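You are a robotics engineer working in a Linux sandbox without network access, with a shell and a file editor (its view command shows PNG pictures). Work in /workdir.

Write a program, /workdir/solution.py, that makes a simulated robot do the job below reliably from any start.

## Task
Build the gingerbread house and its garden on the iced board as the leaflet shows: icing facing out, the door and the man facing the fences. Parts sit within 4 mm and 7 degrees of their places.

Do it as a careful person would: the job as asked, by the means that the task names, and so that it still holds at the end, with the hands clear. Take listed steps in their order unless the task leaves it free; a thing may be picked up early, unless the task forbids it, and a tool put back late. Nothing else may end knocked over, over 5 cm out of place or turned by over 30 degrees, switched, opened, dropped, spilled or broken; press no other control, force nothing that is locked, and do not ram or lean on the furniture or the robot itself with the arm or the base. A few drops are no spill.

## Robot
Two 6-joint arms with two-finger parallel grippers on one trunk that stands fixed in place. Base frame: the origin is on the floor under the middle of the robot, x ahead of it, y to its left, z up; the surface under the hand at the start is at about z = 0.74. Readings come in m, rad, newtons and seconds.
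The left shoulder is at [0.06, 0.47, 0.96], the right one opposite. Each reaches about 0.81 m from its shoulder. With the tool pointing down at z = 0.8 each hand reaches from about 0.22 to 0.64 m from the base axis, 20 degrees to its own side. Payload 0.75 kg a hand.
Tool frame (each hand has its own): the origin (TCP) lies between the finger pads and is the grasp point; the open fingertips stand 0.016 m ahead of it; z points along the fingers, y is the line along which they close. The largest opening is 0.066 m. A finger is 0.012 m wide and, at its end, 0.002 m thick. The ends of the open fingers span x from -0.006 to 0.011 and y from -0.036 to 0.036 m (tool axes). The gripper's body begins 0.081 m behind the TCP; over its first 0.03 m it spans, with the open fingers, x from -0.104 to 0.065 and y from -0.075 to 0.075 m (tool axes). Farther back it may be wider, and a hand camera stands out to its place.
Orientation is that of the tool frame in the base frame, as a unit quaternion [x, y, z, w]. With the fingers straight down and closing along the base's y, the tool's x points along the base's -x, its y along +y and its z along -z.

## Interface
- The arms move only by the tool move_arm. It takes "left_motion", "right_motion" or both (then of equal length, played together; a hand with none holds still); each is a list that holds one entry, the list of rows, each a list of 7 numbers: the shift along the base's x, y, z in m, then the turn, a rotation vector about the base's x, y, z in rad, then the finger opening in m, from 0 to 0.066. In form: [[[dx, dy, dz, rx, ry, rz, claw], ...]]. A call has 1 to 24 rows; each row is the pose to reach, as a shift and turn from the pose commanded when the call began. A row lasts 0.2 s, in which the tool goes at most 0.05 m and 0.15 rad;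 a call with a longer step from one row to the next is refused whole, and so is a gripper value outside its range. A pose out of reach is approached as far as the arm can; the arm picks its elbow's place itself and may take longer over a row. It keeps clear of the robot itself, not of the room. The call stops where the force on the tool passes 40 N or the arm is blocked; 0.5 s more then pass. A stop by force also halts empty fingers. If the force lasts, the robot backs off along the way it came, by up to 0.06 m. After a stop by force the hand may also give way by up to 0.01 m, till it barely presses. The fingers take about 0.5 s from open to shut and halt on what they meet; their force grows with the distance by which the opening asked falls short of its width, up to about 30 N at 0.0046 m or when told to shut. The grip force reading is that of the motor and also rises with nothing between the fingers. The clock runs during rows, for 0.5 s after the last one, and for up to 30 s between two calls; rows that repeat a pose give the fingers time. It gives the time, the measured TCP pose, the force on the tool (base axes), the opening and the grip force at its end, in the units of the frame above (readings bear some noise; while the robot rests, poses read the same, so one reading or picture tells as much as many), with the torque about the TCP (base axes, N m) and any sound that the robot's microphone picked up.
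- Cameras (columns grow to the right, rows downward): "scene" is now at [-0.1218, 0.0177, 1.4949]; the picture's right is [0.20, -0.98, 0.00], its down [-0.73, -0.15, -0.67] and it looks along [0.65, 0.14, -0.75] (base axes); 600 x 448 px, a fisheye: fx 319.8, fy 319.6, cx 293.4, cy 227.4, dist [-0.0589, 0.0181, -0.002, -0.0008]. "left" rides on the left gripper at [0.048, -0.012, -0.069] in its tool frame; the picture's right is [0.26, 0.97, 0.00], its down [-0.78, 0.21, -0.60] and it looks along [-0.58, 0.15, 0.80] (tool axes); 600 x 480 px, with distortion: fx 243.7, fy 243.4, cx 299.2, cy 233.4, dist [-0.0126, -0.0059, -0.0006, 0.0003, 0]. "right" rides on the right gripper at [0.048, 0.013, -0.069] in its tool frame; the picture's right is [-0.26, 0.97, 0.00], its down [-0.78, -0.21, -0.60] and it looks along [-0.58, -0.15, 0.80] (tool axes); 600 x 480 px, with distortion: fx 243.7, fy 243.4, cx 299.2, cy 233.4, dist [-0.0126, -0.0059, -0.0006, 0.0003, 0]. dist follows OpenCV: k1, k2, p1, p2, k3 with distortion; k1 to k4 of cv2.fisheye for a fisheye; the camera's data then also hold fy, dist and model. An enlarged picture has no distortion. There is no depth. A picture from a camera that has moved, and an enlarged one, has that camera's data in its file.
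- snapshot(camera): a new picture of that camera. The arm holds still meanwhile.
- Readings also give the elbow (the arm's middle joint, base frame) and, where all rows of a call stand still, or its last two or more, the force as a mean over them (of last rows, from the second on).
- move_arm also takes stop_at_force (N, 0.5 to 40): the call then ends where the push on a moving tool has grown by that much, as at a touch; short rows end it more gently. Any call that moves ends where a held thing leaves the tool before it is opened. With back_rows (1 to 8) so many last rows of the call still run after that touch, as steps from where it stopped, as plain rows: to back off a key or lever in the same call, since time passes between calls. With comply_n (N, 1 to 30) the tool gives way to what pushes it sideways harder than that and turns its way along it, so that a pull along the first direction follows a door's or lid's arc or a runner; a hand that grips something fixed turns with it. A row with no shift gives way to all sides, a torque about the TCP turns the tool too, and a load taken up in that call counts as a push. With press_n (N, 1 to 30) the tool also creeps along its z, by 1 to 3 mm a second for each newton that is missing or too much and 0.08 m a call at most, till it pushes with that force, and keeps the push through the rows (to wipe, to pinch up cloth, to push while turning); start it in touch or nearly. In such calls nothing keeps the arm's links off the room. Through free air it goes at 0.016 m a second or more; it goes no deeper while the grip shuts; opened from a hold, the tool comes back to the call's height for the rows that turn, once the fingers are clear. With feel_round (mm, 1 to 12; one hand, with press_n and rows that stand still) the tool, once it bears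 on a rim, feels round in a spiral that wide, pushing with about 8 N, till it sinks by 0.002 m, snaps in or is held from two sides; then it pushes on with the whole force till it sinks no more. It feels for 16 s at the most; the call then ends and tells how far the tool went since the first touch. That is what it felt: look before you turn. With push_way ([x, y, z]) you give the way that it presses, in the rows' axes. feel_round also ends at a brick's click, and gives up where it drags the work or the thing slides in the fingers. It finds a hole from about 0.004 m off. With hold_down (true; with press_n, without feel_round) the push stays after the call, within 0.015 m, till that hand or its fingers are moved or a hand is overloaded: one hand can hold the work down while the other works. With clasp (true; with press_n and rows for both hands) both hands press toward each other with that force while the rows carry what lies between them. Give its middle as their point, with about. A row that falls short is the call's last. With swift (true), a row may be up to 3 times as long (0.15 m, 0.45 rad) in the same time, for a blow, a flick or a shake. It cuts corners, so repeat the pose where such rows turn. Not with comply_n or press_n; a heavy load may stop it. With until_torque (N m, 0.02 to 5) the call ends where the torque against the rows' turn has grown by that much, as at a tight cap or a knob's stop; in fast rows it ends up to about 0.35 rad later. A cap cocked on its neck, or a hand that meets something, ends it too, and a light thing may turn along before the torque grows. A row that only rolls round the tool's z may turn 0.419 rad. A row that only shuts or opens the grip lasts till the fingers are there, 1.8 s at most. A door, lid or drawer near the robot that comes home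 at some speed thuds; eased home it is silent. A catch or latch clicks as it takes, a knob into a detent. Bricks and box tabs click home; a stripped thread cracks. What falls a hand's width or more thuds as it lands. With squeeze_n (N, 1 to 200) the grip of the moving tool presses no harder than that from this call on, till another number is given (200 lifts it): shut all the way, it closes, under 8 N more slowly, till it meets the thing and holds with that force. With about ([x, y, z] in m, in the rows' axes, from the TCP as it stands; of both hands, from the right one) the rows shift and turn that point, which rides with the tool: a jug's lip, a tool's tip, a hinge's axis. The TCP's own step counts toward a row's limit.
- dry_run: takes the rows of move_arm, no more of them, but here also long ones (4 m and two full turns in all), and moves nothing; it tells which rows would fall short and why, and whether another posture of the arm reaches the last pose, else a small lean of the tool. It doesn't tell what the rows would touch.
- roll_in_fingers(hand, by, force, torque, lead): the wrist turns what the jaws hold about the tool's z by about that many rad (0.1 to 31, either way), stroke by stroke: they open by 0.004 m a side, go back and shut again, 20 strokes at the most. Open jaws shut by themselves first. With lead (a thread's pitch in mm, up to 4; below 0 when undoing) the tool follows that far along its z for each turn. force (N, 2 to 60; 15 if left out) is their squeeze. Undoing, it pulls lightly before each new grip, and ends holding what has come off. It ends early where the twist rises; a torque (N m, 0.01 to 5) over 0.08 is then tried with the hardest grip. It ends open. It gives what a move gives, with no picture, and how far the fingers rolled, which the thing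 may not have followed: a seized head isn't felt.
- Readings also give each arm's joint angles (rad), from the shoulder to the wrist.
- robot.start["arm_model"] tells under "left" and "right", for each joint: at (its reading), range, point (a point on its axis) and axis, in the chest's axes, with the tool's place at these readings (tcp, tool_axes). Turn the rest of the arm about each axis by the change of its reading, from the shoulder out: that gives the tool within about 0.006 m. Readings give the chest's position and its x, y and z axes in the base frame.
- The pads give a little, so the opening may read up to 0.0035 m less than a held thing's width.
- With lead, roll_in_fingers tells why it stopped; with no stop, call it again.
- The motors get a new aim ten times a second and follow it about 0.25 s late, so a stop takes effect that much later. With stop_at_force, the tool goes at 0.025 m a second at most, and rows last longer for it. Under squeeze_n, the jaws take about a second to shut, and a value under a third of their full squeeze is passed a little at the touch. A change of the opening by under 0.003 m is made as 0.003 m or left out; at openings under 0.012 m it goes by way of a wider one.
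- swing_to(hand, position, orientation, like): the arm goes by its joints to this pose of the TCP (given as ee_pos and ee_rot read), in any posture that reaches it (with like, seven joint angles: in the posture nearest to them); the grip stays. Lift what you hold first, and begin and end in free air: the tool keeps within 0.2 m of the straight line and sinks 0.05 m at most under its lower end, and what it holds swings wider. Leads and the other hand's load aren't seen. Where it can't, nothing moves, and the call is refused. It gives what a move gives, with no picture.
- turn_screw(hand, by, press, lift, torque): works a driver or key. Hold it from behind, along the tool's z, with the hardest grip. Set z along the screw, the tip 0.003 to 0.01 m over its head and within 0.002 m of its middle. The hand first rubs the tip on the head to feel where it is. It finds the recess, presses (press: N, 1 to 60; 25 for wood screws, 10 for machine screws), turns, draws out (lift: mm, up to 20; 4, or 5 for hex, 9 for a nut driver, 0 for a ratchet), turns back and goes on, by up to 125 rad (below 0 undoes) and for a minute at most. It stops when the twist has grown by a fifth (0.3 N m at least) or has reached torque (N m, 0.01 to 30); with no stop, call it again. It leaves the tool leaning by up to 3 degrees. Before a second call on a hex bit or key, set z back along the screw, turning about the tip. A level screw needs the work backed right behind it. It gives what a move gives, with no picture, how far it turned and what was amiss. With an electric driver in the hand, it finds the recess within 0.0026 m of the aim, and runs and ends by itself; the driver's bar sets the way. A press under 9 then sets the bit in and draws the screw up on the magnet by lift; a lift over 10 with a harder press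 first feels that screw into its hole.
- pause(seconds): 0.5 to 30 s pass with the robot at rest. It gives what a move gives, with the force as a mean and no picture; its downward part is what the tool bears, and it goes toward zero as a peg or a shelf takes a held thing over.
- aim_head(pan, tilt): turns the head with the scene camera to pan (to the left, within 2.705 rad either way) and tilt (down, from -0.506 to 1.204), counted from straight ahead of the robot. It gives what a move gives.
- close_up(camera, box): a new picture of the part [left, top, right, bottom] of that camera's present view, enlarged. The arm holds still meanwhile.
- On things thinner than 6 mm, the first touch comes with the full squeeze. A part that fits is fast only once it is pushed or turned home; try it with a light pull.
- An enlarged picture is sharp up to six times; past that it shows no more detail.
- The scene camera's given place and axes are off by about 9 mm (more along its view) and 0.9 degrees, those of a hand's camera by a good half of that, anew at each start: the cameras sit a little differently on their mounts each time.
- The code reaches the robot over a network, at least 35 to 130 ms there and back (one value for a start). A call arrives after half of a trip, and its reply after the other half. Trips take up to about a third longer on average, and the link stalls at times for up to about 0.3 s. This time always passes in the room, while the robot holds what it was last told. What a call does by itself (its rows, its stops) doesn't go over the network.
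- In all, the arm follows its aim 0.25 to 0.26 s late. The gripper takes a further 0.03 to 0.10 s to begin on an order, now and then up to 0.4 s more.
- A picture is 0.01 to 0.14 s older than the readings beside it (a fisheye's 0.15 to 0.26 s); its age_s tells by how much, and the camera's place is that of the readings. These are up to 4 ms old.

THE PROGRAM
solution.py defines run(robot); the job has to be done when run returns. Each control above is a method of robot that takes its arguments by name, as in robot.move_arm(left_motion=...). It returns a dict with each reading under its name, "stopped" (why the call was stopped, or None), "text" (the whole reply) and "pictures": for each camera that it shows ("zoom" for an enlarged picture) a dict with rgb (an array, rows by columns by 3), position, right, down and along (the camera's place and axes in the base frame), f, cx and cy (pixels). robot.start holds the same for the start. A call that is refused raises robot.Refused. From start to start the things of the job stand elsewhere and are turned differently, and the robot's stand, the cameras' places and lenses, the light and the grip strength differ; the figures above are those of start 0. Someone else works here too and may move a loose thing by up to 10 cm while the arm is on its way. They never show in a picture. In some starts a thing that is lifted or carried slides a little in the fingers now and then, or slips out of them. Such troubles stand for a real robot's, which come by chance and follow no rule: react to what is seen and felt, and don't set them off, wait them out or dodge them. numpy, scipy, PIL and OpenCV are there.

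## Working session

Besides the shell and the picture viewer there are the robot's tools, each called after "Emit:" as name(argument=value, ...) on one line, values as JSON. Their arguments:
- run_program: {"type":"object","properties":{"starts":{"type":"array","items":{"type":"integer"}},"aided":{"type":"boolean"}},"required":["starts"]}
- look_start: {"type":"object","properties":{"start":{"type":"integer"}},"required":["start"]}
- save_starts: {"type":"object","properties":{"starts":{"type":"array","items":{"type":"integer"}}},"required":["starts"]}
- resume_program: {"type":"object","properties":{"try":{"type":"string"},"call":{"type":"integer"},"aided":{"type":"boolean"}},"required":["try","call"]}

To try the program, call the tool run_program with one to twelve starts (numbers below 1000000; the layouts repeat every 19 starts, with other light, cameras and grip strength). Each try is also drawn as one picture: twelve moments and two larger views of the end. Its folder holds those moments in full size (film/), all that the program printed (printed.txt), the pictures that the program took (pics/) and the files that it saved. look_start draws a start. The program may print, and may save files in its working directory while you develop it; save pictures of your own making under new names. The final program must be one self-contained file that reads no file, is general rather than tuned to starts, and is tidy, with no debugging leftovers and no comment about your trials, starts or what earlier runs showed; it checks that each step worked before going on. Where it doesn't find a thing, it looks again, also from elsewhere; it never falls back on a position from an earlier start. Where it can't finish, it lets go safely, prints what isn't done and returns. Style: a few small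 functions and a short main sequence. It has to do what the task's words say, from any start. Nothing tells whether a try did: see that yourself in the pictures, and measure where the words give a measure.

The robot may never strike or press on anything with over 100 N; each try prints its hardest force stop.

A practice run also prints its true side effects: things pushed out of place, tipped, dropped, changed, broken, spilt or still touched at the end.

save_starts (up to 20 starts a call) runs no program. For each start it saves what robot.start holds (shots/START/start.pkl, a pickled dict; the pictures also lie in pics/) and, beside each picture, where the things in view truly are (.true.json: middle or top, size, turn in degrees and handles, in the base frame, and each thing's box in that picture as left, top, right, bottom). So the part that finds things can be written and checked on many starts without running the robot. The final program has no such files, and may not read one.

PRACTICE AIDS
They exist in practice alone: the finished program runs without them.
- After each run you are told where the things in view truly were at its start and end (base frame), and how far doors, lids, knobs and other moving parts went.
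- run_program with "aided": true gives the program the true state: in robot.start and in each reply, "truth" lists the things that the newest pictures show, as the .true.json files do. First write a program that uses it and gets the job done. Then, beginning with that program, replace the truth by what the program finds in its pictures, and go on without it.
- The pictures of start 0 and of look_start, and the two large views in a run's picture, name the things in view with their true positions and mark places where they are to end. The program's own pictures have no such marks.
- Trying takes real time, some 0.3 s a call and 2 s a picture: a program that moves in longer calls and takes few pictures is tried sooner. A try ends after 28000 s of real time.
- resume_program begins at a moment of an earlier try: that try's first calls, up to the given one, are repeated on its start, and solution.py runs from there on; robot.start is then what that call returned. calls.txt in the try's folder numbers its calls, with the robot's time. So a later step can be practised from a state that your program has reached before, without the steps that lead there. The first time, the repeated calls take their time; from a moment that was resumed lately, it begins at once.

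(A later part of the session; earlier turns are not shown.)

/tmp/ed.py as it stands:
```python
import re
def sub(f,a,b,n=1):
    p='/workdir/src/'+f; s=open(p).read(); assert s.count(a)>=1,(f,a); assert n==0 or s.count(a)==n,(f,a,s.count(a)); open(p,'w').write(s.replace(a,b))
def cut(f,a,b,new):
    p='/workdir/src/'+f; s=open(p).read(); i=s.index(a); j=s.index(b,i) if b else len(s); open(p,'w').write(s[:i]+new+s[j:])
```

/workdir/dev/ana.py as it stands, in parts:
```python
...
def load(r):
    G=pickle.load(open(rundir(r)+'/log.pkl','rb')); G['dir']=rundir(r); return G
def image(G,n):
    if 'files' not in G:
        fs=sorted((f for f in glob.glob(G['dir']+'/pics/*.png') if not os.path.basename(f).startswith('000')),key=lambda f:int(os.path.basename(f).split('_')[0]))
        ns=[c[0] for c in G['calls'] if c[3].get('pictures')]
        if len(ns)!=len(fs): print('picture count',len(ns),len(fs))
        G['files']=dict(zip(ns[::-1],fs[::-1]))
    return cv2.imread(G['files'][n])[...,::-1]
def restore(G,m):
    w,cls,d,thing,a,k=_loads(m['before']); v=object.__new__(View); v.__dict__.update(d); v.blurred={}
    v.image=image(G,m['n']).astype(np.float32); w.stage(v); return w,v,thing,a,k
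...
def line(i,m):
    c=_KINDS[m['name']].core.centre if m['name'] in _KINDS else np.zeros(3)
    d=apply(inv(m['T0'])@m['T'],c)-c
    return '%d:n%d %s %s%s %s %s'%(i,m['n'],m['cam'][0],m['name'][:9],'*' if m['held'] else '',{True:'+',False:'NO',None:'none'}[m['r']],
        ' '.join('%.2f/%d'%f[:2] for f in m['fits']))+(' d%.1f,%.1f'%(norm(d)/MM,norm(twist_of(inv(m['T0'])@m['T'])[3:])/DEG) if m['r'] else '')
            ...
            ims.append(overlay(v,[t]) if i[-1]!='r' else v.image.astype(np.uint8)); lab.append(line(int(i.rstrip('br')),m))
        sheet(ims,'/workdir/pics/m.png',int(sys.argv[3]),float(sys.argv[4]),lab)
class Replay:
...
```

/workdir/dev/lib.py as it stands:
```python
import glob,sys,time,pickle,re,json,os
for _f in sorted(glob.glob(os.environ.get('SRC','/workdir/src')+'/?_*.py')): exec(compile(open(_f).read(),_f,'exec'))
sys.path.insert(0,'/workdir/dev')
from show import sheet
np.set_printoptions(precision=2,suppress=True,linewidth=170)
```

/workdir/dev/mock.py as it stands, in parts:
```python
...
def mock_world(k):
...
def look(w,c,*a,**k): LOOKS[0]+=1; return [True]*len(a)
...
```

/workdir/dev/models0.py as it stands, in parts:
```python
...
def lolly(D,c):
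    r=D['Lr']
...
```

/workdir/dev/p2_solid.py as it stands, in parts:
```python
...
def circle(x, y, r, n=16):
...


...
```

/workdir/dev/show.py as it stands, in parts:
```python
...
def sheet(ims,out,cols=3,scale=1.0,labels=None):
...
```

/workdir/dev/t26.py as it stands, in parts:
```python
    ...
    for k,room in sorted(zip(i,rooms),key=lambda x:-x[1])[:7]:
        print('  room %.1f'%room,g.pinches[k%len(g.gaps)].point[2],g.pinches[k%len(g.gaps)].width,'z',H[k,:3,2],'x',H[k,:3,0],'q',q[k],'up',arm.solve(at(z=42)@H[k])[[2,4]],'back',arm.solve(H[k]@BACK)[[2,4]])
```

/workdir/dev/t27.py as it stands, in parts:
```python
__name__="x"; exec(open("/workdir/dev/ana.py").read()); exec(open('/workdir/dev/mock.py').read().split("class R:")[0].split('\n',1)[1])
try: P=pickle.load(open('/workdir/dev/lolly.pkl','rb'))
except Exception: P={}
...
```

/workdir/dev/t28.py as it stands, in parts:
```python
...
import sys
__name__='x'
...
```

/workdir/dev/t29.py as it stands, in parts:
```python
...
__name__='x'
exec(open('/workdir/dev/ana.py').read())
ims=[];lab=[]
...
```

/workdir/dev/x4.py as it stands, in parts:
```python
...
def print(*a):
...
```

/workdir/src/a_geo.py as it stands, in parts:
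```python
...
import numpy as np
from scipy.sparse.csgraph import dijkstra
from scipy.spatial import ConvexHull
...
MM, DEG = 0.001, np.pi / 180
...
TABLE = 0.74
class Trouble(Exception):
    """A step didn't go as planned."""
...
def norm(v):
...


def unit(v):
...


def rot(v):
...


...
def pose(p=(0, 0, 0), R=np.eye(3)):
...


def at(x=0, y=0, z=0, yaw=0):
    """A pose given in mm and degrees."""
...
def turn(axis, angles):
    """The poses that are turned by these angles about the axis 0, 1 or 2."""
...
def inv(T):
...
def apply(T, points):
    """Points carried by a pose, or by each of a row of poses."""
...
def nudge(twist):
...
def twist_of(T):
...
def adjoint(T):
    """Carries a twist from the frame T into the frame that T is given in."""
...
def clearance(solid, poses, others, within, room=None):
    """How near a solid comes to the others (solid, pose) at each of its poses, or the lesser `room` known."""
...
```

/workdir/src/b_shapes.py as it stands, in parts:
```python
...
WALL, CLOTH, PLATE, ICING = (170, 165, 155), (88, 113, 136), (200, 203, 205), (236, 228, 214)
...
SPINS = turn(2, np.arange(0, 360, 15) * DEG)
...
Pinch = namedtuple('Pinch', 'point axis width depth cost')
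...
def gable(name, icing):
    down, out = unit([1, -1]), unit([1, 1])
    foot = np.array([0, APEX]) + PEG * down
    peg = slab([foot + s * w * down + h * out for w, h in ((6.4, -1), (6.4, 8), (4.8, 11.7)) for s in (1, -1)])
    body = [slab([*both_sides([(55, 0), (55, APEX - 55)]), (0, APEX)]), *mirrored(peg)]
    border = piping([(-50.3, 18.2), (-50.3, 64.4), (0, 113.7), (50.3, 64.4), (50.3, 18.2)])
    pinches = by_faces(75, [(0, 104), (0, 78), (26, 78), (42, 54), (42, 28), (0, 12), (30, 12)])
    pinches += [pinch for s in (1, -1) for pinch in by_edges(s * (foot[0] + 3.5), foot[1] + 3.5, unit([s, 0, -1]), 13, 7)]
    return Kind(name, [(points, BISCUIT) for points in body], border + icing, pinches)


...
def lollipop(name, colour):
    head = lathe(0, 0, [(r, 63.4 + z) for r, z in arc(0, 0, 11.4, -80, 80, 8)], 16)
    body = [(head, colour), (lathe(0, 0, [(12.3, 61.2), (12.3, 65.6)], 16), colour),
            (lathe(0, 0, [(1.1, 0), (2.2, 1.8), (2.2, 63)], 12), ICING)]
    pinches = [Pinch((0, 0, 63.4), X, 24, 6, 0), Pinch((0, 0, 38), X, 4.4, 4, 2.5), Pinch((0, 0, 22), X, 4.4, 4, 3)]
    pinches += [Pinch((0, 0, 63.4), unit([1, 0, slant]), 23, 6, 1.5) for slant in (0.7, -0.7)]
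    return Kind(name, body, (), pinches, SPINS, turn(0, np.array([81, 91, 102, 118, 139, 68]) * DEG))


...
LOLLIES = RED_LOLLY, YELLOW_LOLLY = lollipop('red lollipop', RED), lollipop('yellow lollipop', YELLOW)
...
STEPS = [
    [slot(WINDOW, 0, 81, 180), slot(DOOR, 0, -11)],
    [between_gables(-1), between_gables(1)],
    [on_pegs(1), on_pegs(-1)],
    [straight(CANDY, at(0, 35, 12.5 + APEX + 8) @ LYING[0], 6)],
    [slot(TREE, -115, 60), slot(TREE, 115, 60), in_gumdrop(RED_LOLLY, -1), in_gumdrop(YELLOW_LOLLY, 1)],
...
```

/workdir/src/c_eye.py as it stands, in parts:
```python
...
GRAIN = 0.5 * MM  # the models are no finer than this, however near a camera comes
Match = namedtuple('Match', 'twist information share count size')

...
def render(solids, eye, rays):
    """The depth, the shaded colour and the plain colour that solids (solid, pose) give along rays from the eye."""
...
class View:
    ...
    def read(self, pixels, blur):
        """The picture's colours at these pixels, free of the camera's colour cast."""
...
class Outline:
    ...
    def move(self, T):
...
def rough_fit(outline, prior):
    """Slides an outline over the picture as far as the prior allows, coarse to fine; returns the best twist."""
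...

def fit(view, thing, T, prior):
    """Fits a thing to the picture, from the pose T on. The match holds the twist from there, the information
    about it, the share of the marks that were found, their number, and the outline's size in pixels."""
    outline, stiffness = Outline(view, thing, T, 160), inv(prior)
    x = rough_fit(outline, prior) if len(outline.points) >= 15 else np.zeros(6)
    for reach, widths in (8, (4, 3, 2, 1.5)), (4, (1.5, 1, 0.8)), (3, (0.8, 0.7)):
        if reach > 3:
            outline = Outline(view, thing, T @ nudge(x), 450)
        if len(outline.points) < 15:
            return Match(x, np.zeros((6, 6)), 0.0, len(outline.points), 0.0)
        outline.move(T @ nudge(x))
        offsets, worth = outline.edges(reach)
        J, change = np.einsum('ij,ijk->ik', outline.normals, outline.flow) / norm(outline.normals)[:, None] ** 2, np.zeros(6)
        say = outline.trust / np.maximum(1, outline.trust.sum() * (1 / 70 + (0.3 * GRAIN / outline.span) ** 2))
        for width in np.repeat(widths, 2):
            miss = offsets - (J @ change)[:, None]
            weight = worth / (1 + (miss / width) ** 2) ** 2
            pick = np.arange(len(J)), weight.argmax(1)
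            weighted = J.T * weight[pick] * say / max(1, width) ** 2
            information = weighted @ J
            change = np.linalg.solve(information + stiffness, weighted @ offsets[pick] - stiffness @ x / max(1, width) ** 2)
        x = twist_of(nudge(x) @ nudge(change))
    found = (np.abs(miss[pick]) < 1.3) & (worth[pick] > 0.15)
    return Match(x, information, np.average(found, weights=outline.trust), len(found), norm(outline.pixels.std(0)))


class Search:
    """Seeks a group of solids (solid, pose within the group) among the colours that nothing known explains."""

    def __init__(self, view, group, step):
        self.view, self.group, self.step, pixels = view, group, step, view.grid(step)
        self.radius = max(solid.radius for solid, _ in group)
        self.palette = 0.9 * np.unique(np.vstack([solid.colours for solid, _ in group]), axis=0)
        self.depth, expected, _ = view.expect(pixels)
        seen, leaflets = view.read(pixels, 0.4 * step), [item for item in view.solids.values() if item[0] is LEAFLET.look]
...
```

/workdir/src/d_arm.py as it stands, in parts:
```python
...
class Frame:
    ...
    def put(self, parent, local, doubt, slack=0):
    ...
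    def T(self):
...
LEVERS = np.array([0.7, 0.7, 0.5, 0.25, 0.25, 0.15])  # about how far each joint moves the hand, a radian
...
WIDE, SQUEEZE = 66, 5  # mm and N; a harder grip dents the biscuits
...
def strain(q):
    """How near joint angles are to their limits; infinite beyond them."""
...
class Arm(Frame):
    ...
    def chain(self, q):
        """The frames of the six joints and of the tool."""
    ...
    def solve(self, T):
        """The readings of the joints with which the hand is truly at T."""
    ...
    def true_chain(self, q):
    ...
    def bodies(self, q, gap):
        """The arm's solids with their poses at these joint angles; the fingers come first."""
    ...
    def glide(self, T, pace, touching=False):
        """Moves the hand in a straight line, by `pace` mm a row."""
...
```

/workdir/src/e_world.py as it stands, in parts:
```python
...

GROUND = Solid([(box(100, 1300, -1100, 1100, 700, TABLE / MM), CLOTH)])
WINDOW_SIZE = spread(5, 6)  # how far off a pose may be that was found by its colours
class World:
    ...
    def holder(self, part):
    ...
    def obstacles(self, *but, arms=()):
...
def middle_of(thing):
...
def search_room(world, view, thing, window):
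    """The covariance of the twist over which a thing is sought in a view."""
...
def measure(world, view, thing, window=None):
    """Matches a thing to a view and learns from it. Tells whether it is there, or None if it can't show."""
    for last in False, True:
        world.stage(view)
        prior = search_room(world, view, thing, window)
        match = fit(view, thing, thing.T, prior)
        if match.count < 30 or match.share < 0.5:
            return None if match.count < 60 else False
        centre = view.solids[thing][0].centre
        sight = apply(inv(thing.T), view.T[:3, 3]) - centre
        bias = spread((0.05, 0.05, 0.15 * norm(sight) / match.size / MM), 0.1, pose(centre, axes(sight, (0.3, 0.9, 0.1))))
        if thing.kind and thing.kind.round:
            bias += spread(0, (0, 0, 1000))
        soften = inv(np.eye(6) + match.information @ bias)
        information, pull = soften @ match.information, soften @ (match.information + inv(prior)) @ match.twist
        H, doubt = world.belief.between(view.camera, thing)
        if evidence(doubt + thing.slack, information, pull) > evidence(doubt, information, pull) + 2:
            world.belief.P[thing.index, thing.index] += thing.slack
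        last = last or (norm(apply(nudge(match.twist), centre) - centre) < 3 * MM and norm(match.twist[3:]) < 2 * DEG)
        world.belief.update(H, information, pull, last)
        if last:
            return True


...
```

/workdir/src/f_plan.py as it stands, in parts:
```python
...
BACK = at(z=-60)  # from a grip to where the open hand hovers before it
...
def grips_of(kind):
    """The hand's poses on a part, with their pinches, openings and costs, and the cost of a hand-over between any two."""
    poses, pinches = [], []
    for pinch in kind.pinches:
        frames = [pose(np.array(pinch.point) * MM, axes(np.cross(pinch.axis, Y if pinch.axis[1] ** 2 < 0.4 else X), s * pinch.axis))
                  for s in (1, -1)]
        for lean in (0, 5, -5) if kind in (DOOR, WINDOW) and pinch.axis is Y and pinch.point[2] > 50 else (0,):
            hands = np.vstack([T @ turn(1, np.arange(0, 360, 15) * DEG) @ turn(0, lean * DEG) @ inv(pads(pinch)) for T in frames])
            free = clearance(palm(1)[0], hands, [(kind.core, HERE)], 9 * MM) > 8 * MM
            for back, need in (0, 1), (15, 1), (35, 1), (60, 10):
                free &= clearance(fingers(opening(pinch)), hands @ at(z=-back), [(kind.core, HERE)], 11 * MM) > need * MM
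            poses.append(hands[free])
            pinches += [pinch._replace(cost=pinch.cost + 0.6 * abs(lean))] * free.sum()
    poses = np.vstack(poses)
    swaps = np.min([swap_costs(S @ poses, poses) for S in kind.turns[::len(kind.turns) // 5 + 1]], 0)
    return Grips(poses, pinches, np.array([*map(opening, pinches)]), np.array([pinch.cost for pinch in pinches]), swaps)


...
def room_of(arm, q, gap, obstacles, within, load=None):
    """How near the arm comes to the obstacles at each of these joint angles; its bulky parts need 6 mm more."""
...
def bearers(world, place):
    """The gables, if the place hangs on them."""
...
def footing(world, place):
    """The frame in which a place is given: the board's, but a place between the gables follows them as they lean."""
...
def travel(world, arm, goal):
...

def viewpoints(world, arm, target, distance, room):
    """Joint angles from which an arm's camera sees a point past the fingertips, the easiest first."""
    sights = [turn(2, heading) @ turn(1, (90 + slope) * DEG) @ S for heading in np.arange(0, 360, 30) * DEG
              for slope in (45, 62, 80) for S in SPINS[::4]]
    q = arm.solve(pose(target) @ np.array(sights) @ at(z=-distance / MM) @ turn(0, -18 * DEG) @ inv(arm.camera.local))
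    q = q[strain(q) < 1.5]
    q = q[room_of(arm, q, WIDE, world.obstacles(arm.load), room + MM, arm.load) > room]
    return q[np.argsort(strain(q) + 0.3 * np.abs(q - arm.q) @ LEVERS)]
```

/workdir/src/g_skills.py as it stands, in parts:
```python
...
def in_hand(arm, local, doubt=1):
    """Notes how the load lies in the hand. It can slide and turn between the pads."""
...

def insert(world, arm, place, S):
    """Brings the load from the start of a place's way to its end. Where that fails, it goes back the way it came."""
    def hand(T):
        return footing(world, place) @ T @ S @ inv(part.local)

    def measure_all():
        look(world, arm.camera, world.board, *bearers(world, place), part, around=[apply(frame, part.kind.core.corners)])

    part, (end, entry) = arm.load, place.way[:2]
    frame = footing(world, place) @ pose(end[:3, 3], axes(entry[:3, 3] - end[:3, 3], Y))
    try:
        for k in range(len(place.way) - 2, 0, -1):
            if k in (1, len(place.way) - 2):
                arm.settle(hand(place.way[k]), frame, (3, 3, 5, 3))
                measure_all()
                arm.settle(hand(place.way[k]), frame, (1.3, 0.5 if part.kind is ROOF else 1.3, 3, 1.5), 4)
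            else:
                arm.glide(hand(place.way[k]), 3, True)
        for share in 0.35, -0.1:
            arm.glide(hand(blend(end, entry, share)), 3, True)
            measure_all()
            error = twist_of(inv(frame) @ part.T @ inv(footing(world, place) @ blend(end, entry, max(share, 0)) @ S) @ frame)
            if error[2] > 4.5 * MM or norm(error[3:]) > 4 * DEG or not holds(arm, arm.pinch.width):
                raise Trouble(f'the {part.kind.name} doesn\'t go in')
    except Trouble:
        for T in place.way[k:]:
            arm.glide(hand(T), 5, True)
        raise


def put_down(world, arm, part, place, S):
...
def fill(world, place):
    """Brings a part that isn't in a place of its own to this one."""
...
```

```bash
cd /workdir; cat > /tmp/t.py <<'EOF'
__name__='x'
exec(open('/workdir/dev/ana.py').read())
G=load('11:46'); m=G['meas'][50]
w,v,t,a,k=restore(G,m); arm=w.holder(t); in_hand(arm,t.local)
P=search_room(w,v,t,None); A=adjoint(inv(t.T@at(z=63.4))@t.T)
O0=Outline; ims=[]
class Outline(O0):
    def edges(s,reach):
        off,wt=O0.edges(s,reach); im=cv2.resize(v.image.astype(np.uint8),None,fx=3,fy=3,interpolation=cv2.INTER_CUBIC)
        for p,n,o,w_ in zip(s.pixels,s.normals,off,wt):
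            c=(p+.5)*3; cv2.circle(im,tuple(c.astype(int)),2,(255,0,255),-1)
            if w_[0]>0.1: cv2.line(im,tuple(c.astype(int)),tuple(((p+n*o[0]+.5)*3).astype(int)),(0,255,0),1)
        c=(s.pixels.max(0)+s.pixels.min(0))*1.5 if not ims else cc[0]; cc.append(c); ims.append(cv2.getRectSubPix(im,(600,330),tuple(map(float,c)))); return off,wt
cc=[]
mt=fit(v,t,t.T,P); print(mt.share,A@mt.twist/np.r_[[MM]*3,[DEG]*3])
sheet(ims,'/workdir/pics/m.png',3,0.8,['a','b','c'])
EOF
timeout 100 python /tmp/t.py | tail -18
```

```text
0.32775453277545324 [-0.25 -0.02 -0.19  2.65 -2.48 -1.16]
```

View /workdir/pics/m.png

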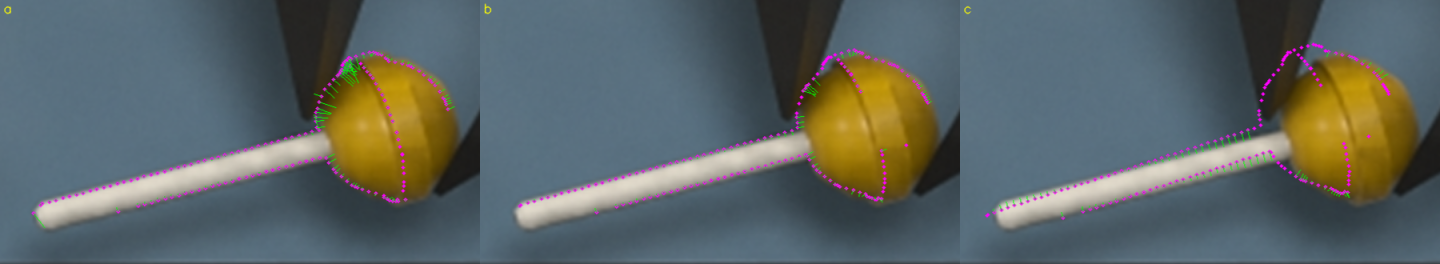

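```bash
cd /workdir; python - <<'EOF'
exec(open('/tmp/ed.py').read())
sub('c_eye.py',"Match = namedtuple('Match', 'twist information share count size')","Match = namedtuple('Match', 'twist information pull share count size')")
cut('c_eye.py',"def fit(view, thing, T, prior):","class Search:",'''def fit(view, thing, T, prior):
    """Fits a thing to the picture, from the pose T on. The match holds the twist from there, the information about
    it and its pull, the share of the marks that were found, their number, and the outline's size in pixels.
    A seventh unknown is how far the blur shifts all edges toward their darker sides."""
    outline, stiffness = Outline(view, thing, T, 160), block_diag(inv(prior), 1 / 0.6 ** 2)
    x = rough = np.r_[rough_fit(outline, prior) if len(outline.points) >= 15 else np.zeros(6), 0]
    for reach, widths in (8, (4, 3, 2, 1.5)), (4, (1.5, 1, 0.8)), (3, (0.8, 0.7)):
        if reach > 3:
            outline = Outline(view, thing, T @ nudge(x[:6]), 450)
        if len(outline.points) < 15:
            return Match(x[:6], np.zeros((6, 6)), np.zeros(6), 0.0, len(outline.points), 0.0)
        outline.move(T @ nudge(x[:6]))
        lengths, darker = norm(outline.normals)[:, None], np.tanh((outline.sides[:, 0] - outline.sides[:, 1]).sum(1) / 150)
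        J = np.c_[np.einsum('ij,ijk->ik', outline.normals / lengths, outline.flow), darker] / lengths
        offsets, worth = outline.edges(reach)
        offsets, change = offsets - x[6] * J[:, 6:], np.zeros(7)
        say = outline.trust / np.maximum(1, outline.trust.sum() * (1 / 70 + (0.3 * GRAIN / outline.span) ** 2))
        for width in np.repeat(widths, 2):
            miss = offsets - (J @ change)[:, None]
            weight = worth / (1 + (miss / width) ** 2) ** 2
            pick = np.arange(len(J)), weight.argmax(1)
            weighted = J.T * weight[pick] * say / max(1, width) ** 2
            information = weighted @ J
            change = np.linalg.solve(information + stiffness, weighted @ offsets[pick] - stiffness @ (x - rough))
        pull = weighted @ offsets[pick] + information @ x
        x = np.r_[twist_of(nudge(x[:6]) @ nudge(change[:6])), x[6] + change[6]]
    drop = np.c_[np.eye(6), -information[:6, 6] / (information + stiffness)[6, 6]]
    found = (np.abs(miss[pick]) < 1.3) & (worth[pick] > 0.15)
    return Match(x[:6], drop @ information[:, :6], drop @ pull, np.average(found, weights=outline.trust), len(found),
                 norm(outline.pixels.std(0)))


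''')
sub('e_world.py',"information, pull = soften @ match.information, soften @ (match.information + inv(prior)) @ match.twist","information, pull = soften @ match.information, soften @ match.pull")
sub('e_world.py',"""        prior = search_room(world, view, thing, window)
        match = fit(view, thing, thing.T, prior)
""","""        match = fit(view, thing, thing.T, search_room(world, view, thing, window))
""")
sub('a_geo.py',"from scipy.sparse.csgraph","from scipy.linalg import block_diag\nfrom scipy.sparse.csgraph")
EOF
timeout 200 python dev/t28.py 11:46 | awk '{print $1,$2,$8,$9,$11,$12,$14,$15,$18}' | paste - - ; (timeout 380 python dev/reg.py 'board|tree|fence|side|door|roof|stand' 11:32 11:46 2>&1 | tail -30)
```

```text
== 11:46       	26 s True 0.96/123 3.2 t91 1.1 t89 88
27 r True 0.56/99 2.4 t91 2.3 t91 88	29 s True 0.97/92 4.4 t0 0.4 t3 2
31 r True 0.69/114 2.4 t3 2.2 t3 2	33 r True 0.71/112 2.3 t0 1.1 t2 1
35 r False 0.49/109 1.4 t0 1.4 t0 2	37 r True 0.67/113 1.5 t0 1.2 t0 2
50 s True 0.86/163 2.3 t81 3.0 t86 84	51 r True 0.87/184 2.3 t81 2.6 t82 84
53 s True 0.96/182 5.7 t0 4.0 t7 8	55 r True 0.67/175 5.3 t1 1.7 t6 8
57 r True 0.66/181 5.2 t0 1.6 t6 8	59 r True 0.64/176 7.1 t1 3.5 t8 11
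61 s True 0.94/176 7.5 t0 4.3 t12 13	63 r True 0.61/183 7.9 t10 1.4 t11 13
65 r True 0.76/192 8.1 t0 2.0 t11 11	67 r True 0.71/183 8.0 t0 1.8 t10 11
69 r False 0.48/160 9.5 t0 9.5 t0 12	86 s True 0.83/127 2.7 t140 1.9 t138 138
87 r False 0.44/89 3.2 t139 3.2 t139 138	88 s True 0.84/133 5.6 t83 5.4 t83 83
89 r False 0.35/78 5.5 t83 5.5 t83 83	91 l True 0.89/72 4.2 t83 4.1 t83 83
93 l True 0.75/86 3.1 t83 3.4 t83 83	94 s True 0.81/151 2.6 t83 2.3 t83 83
95 l None 0.43/57 2.2 t82 2.2 t82 83	97 s True 0.86/103 1.7 t1 3.0 t5 0
99 l True 0.89/65 2.3 t4 1.7 t3 0	101 l True 0.83/54 2.9 t0 2.4 t0 3
103 l True 0.92/60 5.1 t1 4.9 t1 8	
door gabl h  n 13 ok   5>  5 none 7 share 0.37>0.38 min 0.00>0.00 mm 1.4/5.3>1.4/5.3 deg 0.2/5.0>0.2/5.0 cpu 0.18
door gabl h* n  5 ok   5>  5 none 0 share 0.68>0.71 min 0.67>0.67 mm 1.9/2.4>1.9/2.4 deg 0.2/0.4>0.3/0.3 cpu 0.39
door gabl s  n  3 ok   3>  3 none 0 share 0.91>0.92 min 0.91>0.92 mm 1.4/1.5>1.4/1.6 deg 0.1/0.2>0.1/0.2 cpu 0.52
door gabl s* n  2 ok   2>  2 none 0 share 0.94>0.94 min 0.93>0.94 mm 1.6/1.9>1.6/1.8 deg 0.3/0.4>0.4/0.5 cpu 0.36
fence     h  n  3 ok   3>  3 none 0 share 0.56>0.70 min 0.51>0.54 mm 0.6/0.6>0.8/1.4 deg 0.7/0.8>0.7/0.8 cpu 0.28
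fence     h* n  5 ok   2>  4 none 0 share 0.44>0.56 min 0.32>0.43 mm 1.2/3.5>1.0/3.6 deg 0.9/9.0>1.3/8.9 cpu 0.35
fence     s  n  1 ok   1>  1 none 0 share 0.82>0.83 min 0.82>0.83 mm 0.7/0.7>0.7/0.7 deg 0.4/0.4>0.4/0.4 cpu 0.33
fence     s* n  2 ok   2>  2 none 0 share 0.80>0.81 min 0.70>0.73 mm 1.8/2.3>2.1/2.2 deg 0.6/0.7>1.3/1.7 cpu 0.39
iced boar h  n 59 ok  57> 58 none 0 share 0.82>0.83 min 0.49>0.47 mm 0.7/0.7>0.7/0.7 deg 0.1/0.7>0.1/0.7 cpu 0.44
iced boar s  n 15 ok  15> 15 none 0 share 0.90>0.91 min 0.82>0.82 mm 0.7/0.7>0.6/0.7 deg 0.1/0.2>0.1/0.1 cpu 0.34
roof      s  n  4 ok   4>  4 none 0 share 0.93>0.92 min 0.91>0.92 mm 2.5/2.7>2.5/2.7 deg 0.6/1.1>0.6/1.0 cpu 0.94
side wall h  n  6 ok   6>  6 none 0 share 0.81>0.80 min 0.76>0.70 mm 1.6/2.1>1.7/2.2 deg 0.3/1.0>0.4/0.5 cpu 0.45
side wall h* n 16 ok  15> 14 none 0 share 0.75>0.72 min 0.45>0.48 mm 1.7/3.0>1.6/3.0 deg 0.5/1.3>0.5/1.2 cpu 0.30
side wall s  n  2 ok   2>  2 none 0 share 0.88>0.90 min 0.79>0.80 mm 1.5/1.5>1.5/1.5 deg 0.6/0.6>0.6/0.7 cpu 0.30
side wall s* n  7 ok   7>  7 none 0 share 0.94>0.93 min 0.73>0.72 mm 1.8/2.9>1.8/2.9 deg 0.5/0.6>0.4/0.6 cpu 0.37
trimmings h  n  2 ok   2>  2 none 0 share 0.75>0.75 min 0.75>0.74 mm 1.3/1.3>1.3/1.3 deg 0.6/0.6>0.6/0.6 cpu 0.44
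trimmings s  n  2 ok   2>  2 none 0 share 0.80>0.82 min 0.79>0.82 mm ->- deg ->- cpu 0.38
wall stan h  n  8 ok   5>  5 none 0 share 0.57>0.57 min 0.46>0.47 mm 1.1/1.3>1.1/1.3 deg 0.3/0.3>0.3/0.3 cpu 0.36
wall stan s  n  3 ok   2>  2 none 0 share 0.81>0.80 min 0.07>0.12 mm ->- deg ->- cpu 0.39
```

```bash
cd /workdir; python - <<'EOF'
exec(open('/tmp/ed.py').read())
cut('f_plan.py',"def viewpoints(",None,'''def viewpoints(world, arm, target, distance, room, slopes=(45, 62, 80)):
    """Joint angles from which an arm's camera sees a point past the fingertips, the easiest first."""
    sights = [turn(2, heading) @ turn(1, (90 + slope) * DEG) @ S for heading in np.arange(0, 360, 30) * DEG
              for slope in slopes for S in SPINS[::4]]
    q = arm.solve(pose(target) @ np.array(sights) @ at(z=-distance / MM) @ turn(0, -18 * DEG) @ inv(arm.camera.local))
    q = q[strain(q) < 1.5]
    q = q[room_of(arm, q, WIDE, world.obstacles(arm.load, arms=[world.other(arm)]), room + MM, arm.load) > room]
    return q[np.argsort(strain(q) + 0.3 * np.abs(q - arm.q) @ LEVERS)]
''')
sub('g_skills.py','''def insert(world, arm, place, S):
    """Brings the load from the start of a place's way to its end. Where that fails, it goes back the way it came."""
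    def hand(T):
        return footing(world, place) @ T @ S @ inv(part.local)

    def measure_all():
        look(world, arm.camera, world.board, *bearers(world, place), part, around=[apply(frame, part.kind.core.corners)])
''','''def witness(world, arm, spot):
    """Brings the idle hand to where its camera sees a spot from the working hand's side; returns the cameras gained."""
    other = world.other(arm)
    views = np.vstack([viewpoints(world, other, spot, distance, 0.05, (25, 40, 55)) for distance in (0.2, 0.27)])
    rays = (other.true_chain(views)[-1] @ other.camera.local)[:, :3, 3] - spot
    free = np.all([render(world.obstacles(arm.load, arms=[arm]), spot + rise * Z, rays)[0] > 1 for rise in (0.005, 0.03)], 0)
    if not free.any():
        return []
    travel(world, other, views[np.argmax(np.where(free, np.abs(unit(rays) @ arm.hand.T[:3, 1]) - 0.1 * strain(views), -1))])
    return [other.camera]


def insert(world, arm, place, S):
    """Brings the load from the start of a place's way to its end. Where that fails, it goes back the way it came."""
    def hand(T):
        return footing(world, place) @ T @ S @ inv(part.local)

    def measure_all():
        around = [apply(frame, part.kind.core.corners)]
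        if not any([look(world, camera, world.board, *bearers(world, place), part, around=around)[-1] for camera in cameras]):
            raise Trouble(f'the {part.kind.name} has shifted in the hand')
''')
sub('g_skills.py','''    try:
        for k in range(len(place.way) - 2, 0, -1):''','''    cameras = [world.scene, arm.camera]
    if part.kind in LOLLIES and end[2, 2] > 0.9:
        cameras += witness(world, arm, apply(footing(world, place), entry[:3, 3]))
    try:
        for k in range(len(place.way) - 2, 0, -1):''')
sub('g_skills.py',"if error[2] > 4.5 * MM or norm(error[3:]) > 4 * DEG or not holds","if error[2] > 4.5 * MM or norm(error[:2]) > 3 * MM or norm(error[3:]) > 4 * DEG or not holds")
sub('g_skills.py',"""            arm.glide(hand(T), 5, True)
        raise
""","""            arm.glide(hand(T), 5, True)
        in_hand(arm, part.local, 2)
        raise
""")
EOF
cat > dev/t30.py <<'EOF'
# lollipops in all directions, with the house and the trees in place
__name__='x'; exec(open('/workdir/dev/mock.py').read())
_w=witness
def witness(w,arm,spot):
    r=_w(w,arm,spot); print('W%.1f'%abs(unit(r[0].T[:3,3]-spot)@arm.hand.T[:3,1]) if r else 'W-',end=' '); return r
def print(*a,**k):
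    if a and 'no grip' in str(a[0]): raise SystemExit
    __builtins__.print(*a,**k)
P=list(itertools.chain(*STEPS)); D=pickle.load(open('/workdir/dev/lolly.pkl','rb'))
for arg in sys.argv[1:]:
    k,idx,dirs=arg.split(':'); k=int(k); place=P[int(idx)]
    for d in dirs.split(','):
        w=mock_world(k)
        for p in P[:9]:
            t=next(t for t in w.things if t.kind is p.kind and t.parent is not w.board); t.put(w.board,p.local,0)
        t=next(t for t in w.loose if t.kind is place.kind); c=middle_of(t); tilt=np.arccos(t.T[2,2])
        d=D[k,t.kind.name] if d=='r' else float(d)
        t.put(None,pose(c)@at(yaw=d+90)@turn(0,tilt)@pose(-t.kind.core.centre),0)
        print('\n%d %s %.0f:'%(k,t.kind.name[:3],d),end=' ')
        try: fill(w,place)
        except SystemExit: print('NOGRIP',end='')
        except Trouble as e: print('FAILED',e,end='')
EOF
(timeout 500 python dev/t30.py 0:9:r,0,90,-90 14:9:r,0,90,-90 11:9:r,0,90,180 8:9:r 8:10:r 12:9:r > /tmp/a.txt 2>&1 &  timeout 500 python dev/t30.py 15:9:0,90,180,-90 16:10:0,90,180,-90 14:10:r 3:9:0,180 2:9:0,180 10:10:0,180 > /tmp/b.txt 2>&1; wait); cat /tmp/a.txt /tmp/b.txt
```

```text
0 red -177: NOGRIP
0 red 0: NOGRIP
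0 red 90: NOGRIP
0 red -90: NOGRIP
14 red 175: NOGRIP
14 red 0: NOGRIP
14 red 90: NOGRIP
14 red -90: NOGRIP
11 red -104: pick:r(0,63,w23) put_:r0(z-0.6) W1.0 
11 red 0: NOGRIP
11 red 90: NOGRIP
11 red 180: NOGRIP
8 red -61: pick:r(0,38,w4) hand:r(0,63,w24) put_:l0(z-0.7) W0.5 
8 yel -72: pick:r(0,63,w23) put_:r0(z-0.6) W0.6 
12 red -87: NOGRIP
15 red 0: pick:r(0,38,w4) hand:r(0,63,w24) put_:l0(z-1.0) W0.7 
15 red 90: pick:r(0,63,w23) hand:r(0,22,w4) hand:l(0,63,w24) put_:r0(z-0.7) W0.9 
15 red 180: pick:r(0,63,w24) put_:r0(z-0.7) W0.9 
15 red -90: pick:r(0,63,w23) hand:r(0,22,w4) hand:l(0,63,w24) put_:r0(z-0.7) W0.9 
16 yel 0: pick:r(0,38,w4) hand:r(0,63,w24) put_:l0(z-0.9) W0.8 
16 yel 90: pick:r(0,63,w23) hand:r(0,22,w4) hand:l(0,63,w24) put_:r0(z-0.5) W0.7 
16 yel 180: pick:r(0,63,w24) put_:r0(z-0.5) W0.7 
16 yel -90: pick:r(0,63,w23) put_:r0(z-0.6) W1.0 
14 yel 138: pick:r(0,63,w24) put_:r0(z-0.5) W- 
3 red 0: pick:r(0,38,w4) hand:r(0,63,w24) put_:l0(z-1.0) W0.7 
3 red 180: pick:r(0,63,w24) put_:r0(z-0.5) W0.9 
2 red 0: pick:r(0,63,w24) put_:r0(z-0.5) W0.9 
2 red 180: pick:r(0,63,w24) put_:r0(z-0.5) W0.9 
10 yel 0: pick:r(0,63,w24) put_:r0(z-0.3) W0.7 
10 yel 180: pick:r(0,63,w24) put_:r0(z-0.5) W0.5 
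```

```bash
cd /workdir; cat > dev/t31.py <<'EOF'
__name__='x'; exec(open('/workdir/dev/mock.py').read())
P=list(itertools.chain(*STEPS)); D=pickle.load(open('/workdir/dev/lolly.pkl','rb'))
for arg in sys.argv[1:]:
    k,idx,d=arg.split(':'); k=int(k); place=P[int(idx)]; w=mock_world(k)
    for p in P[:9]:
        t=next(t for t in w.things if t.kind is p.kind and t.parent is not w.board); t.put(w.board,p.local,0)
    t=next(t for t in w.loose if t.kind is place.kind); c=middle_of(t); tilt=np.arccos(t.T[2,2]); d=D[k,t.kind.name] if d=='r' else float(d)
    t.put(None,pose(c)@at(yaw=d+90)@turn(0,tilt)@pose(-t.kind.core.centre),0); arm=w.arms[1]
    print(arg,'head',apply(t.T,[0,0,.0634])*1000,'tip',t.T[:3,3]*1000)
    g=grips_of(t.kind); H=(t.T@t.kind.turns[:,None]@g.poses).reshape(-1,4,4); gaps=np.tile(g.gaps,24); q=arm.solve(H)
    reach=np.isfinite(q).all(1); ok=np.isfinite(strain(q)); print(' reach',reach.sum(),'limits',ok.sum())
    i=np.flatnonzero(reach); rooms=np.concatenate([room_of(arm,q[j],gap,w.obstacles(t),0.01) for gap in np.unique(gaps) for j in [i[gaps[i]==gap]]])/MM; i=np.concatenate([i[gaps[i]==gap] for gap in np.unique(gaps)])
    for j,room in sorted(zip(i,rooms),key=lambda x:-x[1]-5*ok[x[0]])[:5]:
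        worst=min((clearance(b,T[None],[o],0.02)[0]/MM,bi,oi) for bi,(b,T) in enumerate(arm.bodies(q[j],gaps[j])[:4]) for oi,o in enumerate(w.obstacles(t)))
        qb=arm.solve(np.array([at(z=42)@H[j],H[j]@BACK]))
        print('  room %.1f'%room,'%.0f b%d o%d'%worst,g.pinches[j%len(g.gaps)].point[2],g.pinches[j%len(g.gaps)].width,'z',H[j,:3,2],'x',H[j,:3,0],'q',q[j],'up/back',strain(qb),room_of(arm,np.nan_to_num(qb),gaps[j],w.obstacles(t),0.02)/MM)
EOF
timeout 300 python dev/t31.py 0:9:r 14:9:r 12:9:r 11:9:180
```

```text
0:9:r head [ 773.28 -423.51  752.08] tip [ 835.79 -419.84  742.16]
 reach 592 limits 86
  room 4.1 4 b0 o0 63.4 24 z [ 0.78  0.05 -0.63] x [-0.63 -0.04 -0.78] q [ 0.07  1.11  1.   -0.05  0.15  0.05] up/back [inf inf] [20. 20.]
  room 4.1 4 b0 o0 63.4 24 z [ 0.78  0.05 -0.63] x [-0.63 -0.04 -0.78] q [ 0.07  1.11  1.   -0.05  0.15  0.05] up/back [inf inf] [20. 20.]
  room 4.0 4 b0 o0 63.4 24 z [ 0.59  0.03 -0.81] x [-0.81 -0.05 -0.59] q [ 0.07  1.24  0.58 -0.01  0.69  0.01] up/back [3.01 0.81] [20. 20.]
  room 4.0 4 b0 o0 63.4 24 z [ 0.59  0.03 -0.81] x [-0.81 -0.05 -0.59] q [ 0.07  1.24  0.58 -0.01  0.69  0.01] up/back [3.01 0.81] [20. 20.]
  room -1.4 -1 b0 o0 63.4 23 z [ 0.68  0.39 -0.62] x [-0.29 -0.63 -0.72] q [-0.06  1.2   0.82  1.    0.54 -1.73] up/back [1.74 0.97] [20. 20.]
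14:9:r head [ 745.34 -342.66  752.08] tip [ 807.7  -348.35  742.16]
 reach 712 limits 172
  room -0.3 -0 b0 o3 63.4 23 z [ 0.67  0.44 -0.6 ] x [-0.56 -0.24 -0.79] q [ 0.07  1.1   1.03  1.23  0.43 -1.41] up/back [1.47 1.04] [-0.98 20.  ]
  room -0.3 -0 b0 o3 63.4 23 z [ 0.67  0.44 -0.6 ] x [-0.56 -0.24 -0.79] q [ 0.07  1.1   1.03  1.23  0.43 -1.41] up/back [1.47 1.04] [-0.98 20.  ]
  room -0.5 -1 b0 o3 63.4 24 z [ 0.76 -0.2  -0.61] x [-0.64 -0.17 -0.75] q [ 0.31  1.12  0.99 -1.17  0.48  1.16] up/back [1.32 0.88] [-0.54 -0.85]
  room -0.5 -1 b0 o3 63.4 24 z [ 0.76 -0.2  -0.61] x [-0.64 -0.17 -0.75] q [ 0.31  1.12  0.99 -1.17  0.48  1.16] up/back [1.32 0.88] [-0.54 -0.85]
  room -0.6 -9 b0 o3 63.4 24 z [ 0.61  0.13 -0.79] x [-0.79  0.26 -0.56] q [0.18 1.11 0.88 0.04 0.49 0.36] up/back [1.25 1.15] [-6.69  5.9 ]
12:9:r head [ 519.53 -191.72  752.08] tip [ 515.81 -129.21  742.16]
 reach 2114 limits 944
  room 0.7 1 b0 o0 38 4.4 z [-0.25  0.35 -0.9 ] x [0.07 0.94 0.34] q [0.42 1.02 1.   0.46 1.25 1.85] up/back [0.46 0.51] [ 8.71 20.  ]
  room 0.7 1 b0 o0 38 4.4 z [-0.25  0.35 -0.9 ] x [0.07 0.94 0.34] q [0.42 1.02 1.   0.46 1.25 1.85] up/back [0.46 0.51] [ 8.71 20.  ]
  room -0.1 -2 b0 o2 63.4 24 z [-0.25  0.35 -0.9 ] x [-0.07 -0.94 -0.34] q [ 0.39  0.98  1.05  0.45  1.25 -1.33] up/back [0.35 0.38] [ 4.34 20.  ]
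  room -0.1 -2 b0 o2 63.4 24 z [-0.25  0.35 -0.9 ] x [-0.07 -0.94 -0.34] q [ 0.39  0.98  1.05  0.45  1.25 -1.33] up/back [0.35 0.38] [ 4.34 20.  ]
  room -0.1 -0 b0 o17 63.4 23 z [-0.2   0.25 -0.95] x [-0.64 -0.77 -0.07] q [ 0.42  0.97  1.04  0.34  1.23 -0.6 ] up/back [0.31 0.31] [ 2.96 20.  ]
11:9:180 head [640.23 -92.   752.08] tip [702.85 -92.   742.16]
 reach 786 limits 162
  room -0.4 -0 b0 o0 63.4 23 z [ 0.29  0.5  -0.82] x [0.8  0.35 0.49] q [0.48 1.18 0.71 0.47 0.77 2.86] up/back [3.5  1.32] [20.   13.85]
  room -0.4 -0 b0 o0 63.4 23 z [ 0.29  0.5  -0.82] x [0.8  0.35 0.49] q [0.48 1.18 0.71 0.47 0.77 2.86] up/back [3.5  1.32] [20.   13.85]
  room -0.6 2 b0 o0 63.4 23 z [ 0.46  0.41 -0.79] x [-0.68 -0.41 -0.61] q [ 0.54  1.1   0.9   0.23  0.5  -0.19] up/back [1.12 0.99] [20.   18.11]
  room -0.6 2 b0 o0 63.4 23 z [ 0.46  0.41 -0.79] x [-0.68 -0.41 -0.61] q [ 0.54  1.1   0.9   0.23  0.5  -0.19] up/back [1.12 0.99] [20.   18.11]
  room -1.2 -1 b0 o0 63.4 23 z [ 0.48  0.57 -0.66] x [-0.7  -0.21 -0.69] q [ 0.49  1.07  1.06  0.97  0.34 -0.79] up/back [1.69 1.59] [20. 20.]
```

```bash
cd /workdir; python - <<'EOF'
exec(open('/tmp/ed.py').read())
sub('b_shapes.py',"""    pinches = [Pinch((0, 0, 63.4), X, 24, 6, 0), Pinch((0, 0, 38), X, 4.4, 4, 2.5), Pinch((0, 0, 22), X, 4.4, 4, 3)]
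    pinches += [Pinch((0, 0, 63.4), unit([1, 0, slant]), 23, 6, 1.5) for slant in (0.7, -0.7)]
""","""    pinches = [Pinch((0, 0, 63.4), rot(Y * slant * DEG) @ X, 24, 5, abs(slant) / 25) for slant in range(-54, 55, 18)]
    pinches += [Pinch((0, 0, z), X, 4.4, 4, 2.5) for z in (42, 24)]
""")
sub('f_plan.py',"""                  for s in (1, -1)]
""","""                  for s in ((1,) if kind.round else (1, -1))]
""")
sub('f_plan.py',"turn(1, np.arange(0, 360, 15) * DEG) @ turn(0, lean * DEG)","turn(1, np.arange(0, 360, 7.5 if kind.round else 15) * DEG) @ turn(0, lean * DEG)")
sub('f_plan.py',"np.cross(pinch.axis, Y if pinch.axis[1] ** 2 < 0.4 else X)","np.cross(pinch.axis, Y if pinch.axis[1] ** 2 < 0.4 else X)")
sub('e_world.py',"700, TABLE / MM), CLOTH)])","700, TABLE / MM - 1), CLOTH)])")
EOF
(timeout 500 python dev/t30.py 0:9:r,0,90,-90 14:9:r,0,90,-90 > /tmp/a.txt 2>&1 &  timeout 500 python dev/t30.py  11:9:r,0,90,180 12:9:r  14:10:r 16:9:0,90,180,-90 > /tmp/b.txt 2>&1; wait); cat /tmp/a.txt /tmp/b.txt
```

```text
0 red -177: pick:r(0,63,w24) put_:r0(z-0.8) W0.9 
0 red 0: NOGRIP
0 red 90: NOGRIP
0 red -90: NOGRIP
14 red 175: pick:r(0,63,w24) put_:r0(z-0.6) W0.8 
14 red 0: NOGRIP
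14 red 90: NOGRIP
14 red -90: pick:r(0,63,w24) put_:r0(z-0.5) W1.0 
11 red -104: pick:r(0,63,w24) put_:r0(z-0.8) W1.0 
11 red 0: NOGRIP
11 red 90: NOGRIP
11 red 180: pick:r(0,63,w24) put_:r0(z-0.5) W0.9 
12 red -87: pick:r(0,63,w24) put_:r0(z-0.5) W1.0 
14 yel 138: pick:r(0,63,w24) put_:r0(z-0.5) W- 
16 red 0: pick:r(0,42,w4) hand:r(0,63,w24) put_:l0(z-1.0) W- 
16 red 90: pick:r(0,42,w4) hand:r(0,63,w24) put_:l0(z-1.0) W- 
16 red 180: pick:r(0,63,w24) put_:r0(z-0.6) W0.8 
16 red -90: pick:r(0,63,w24) put_:r0(z-0.6) W0.8 
```

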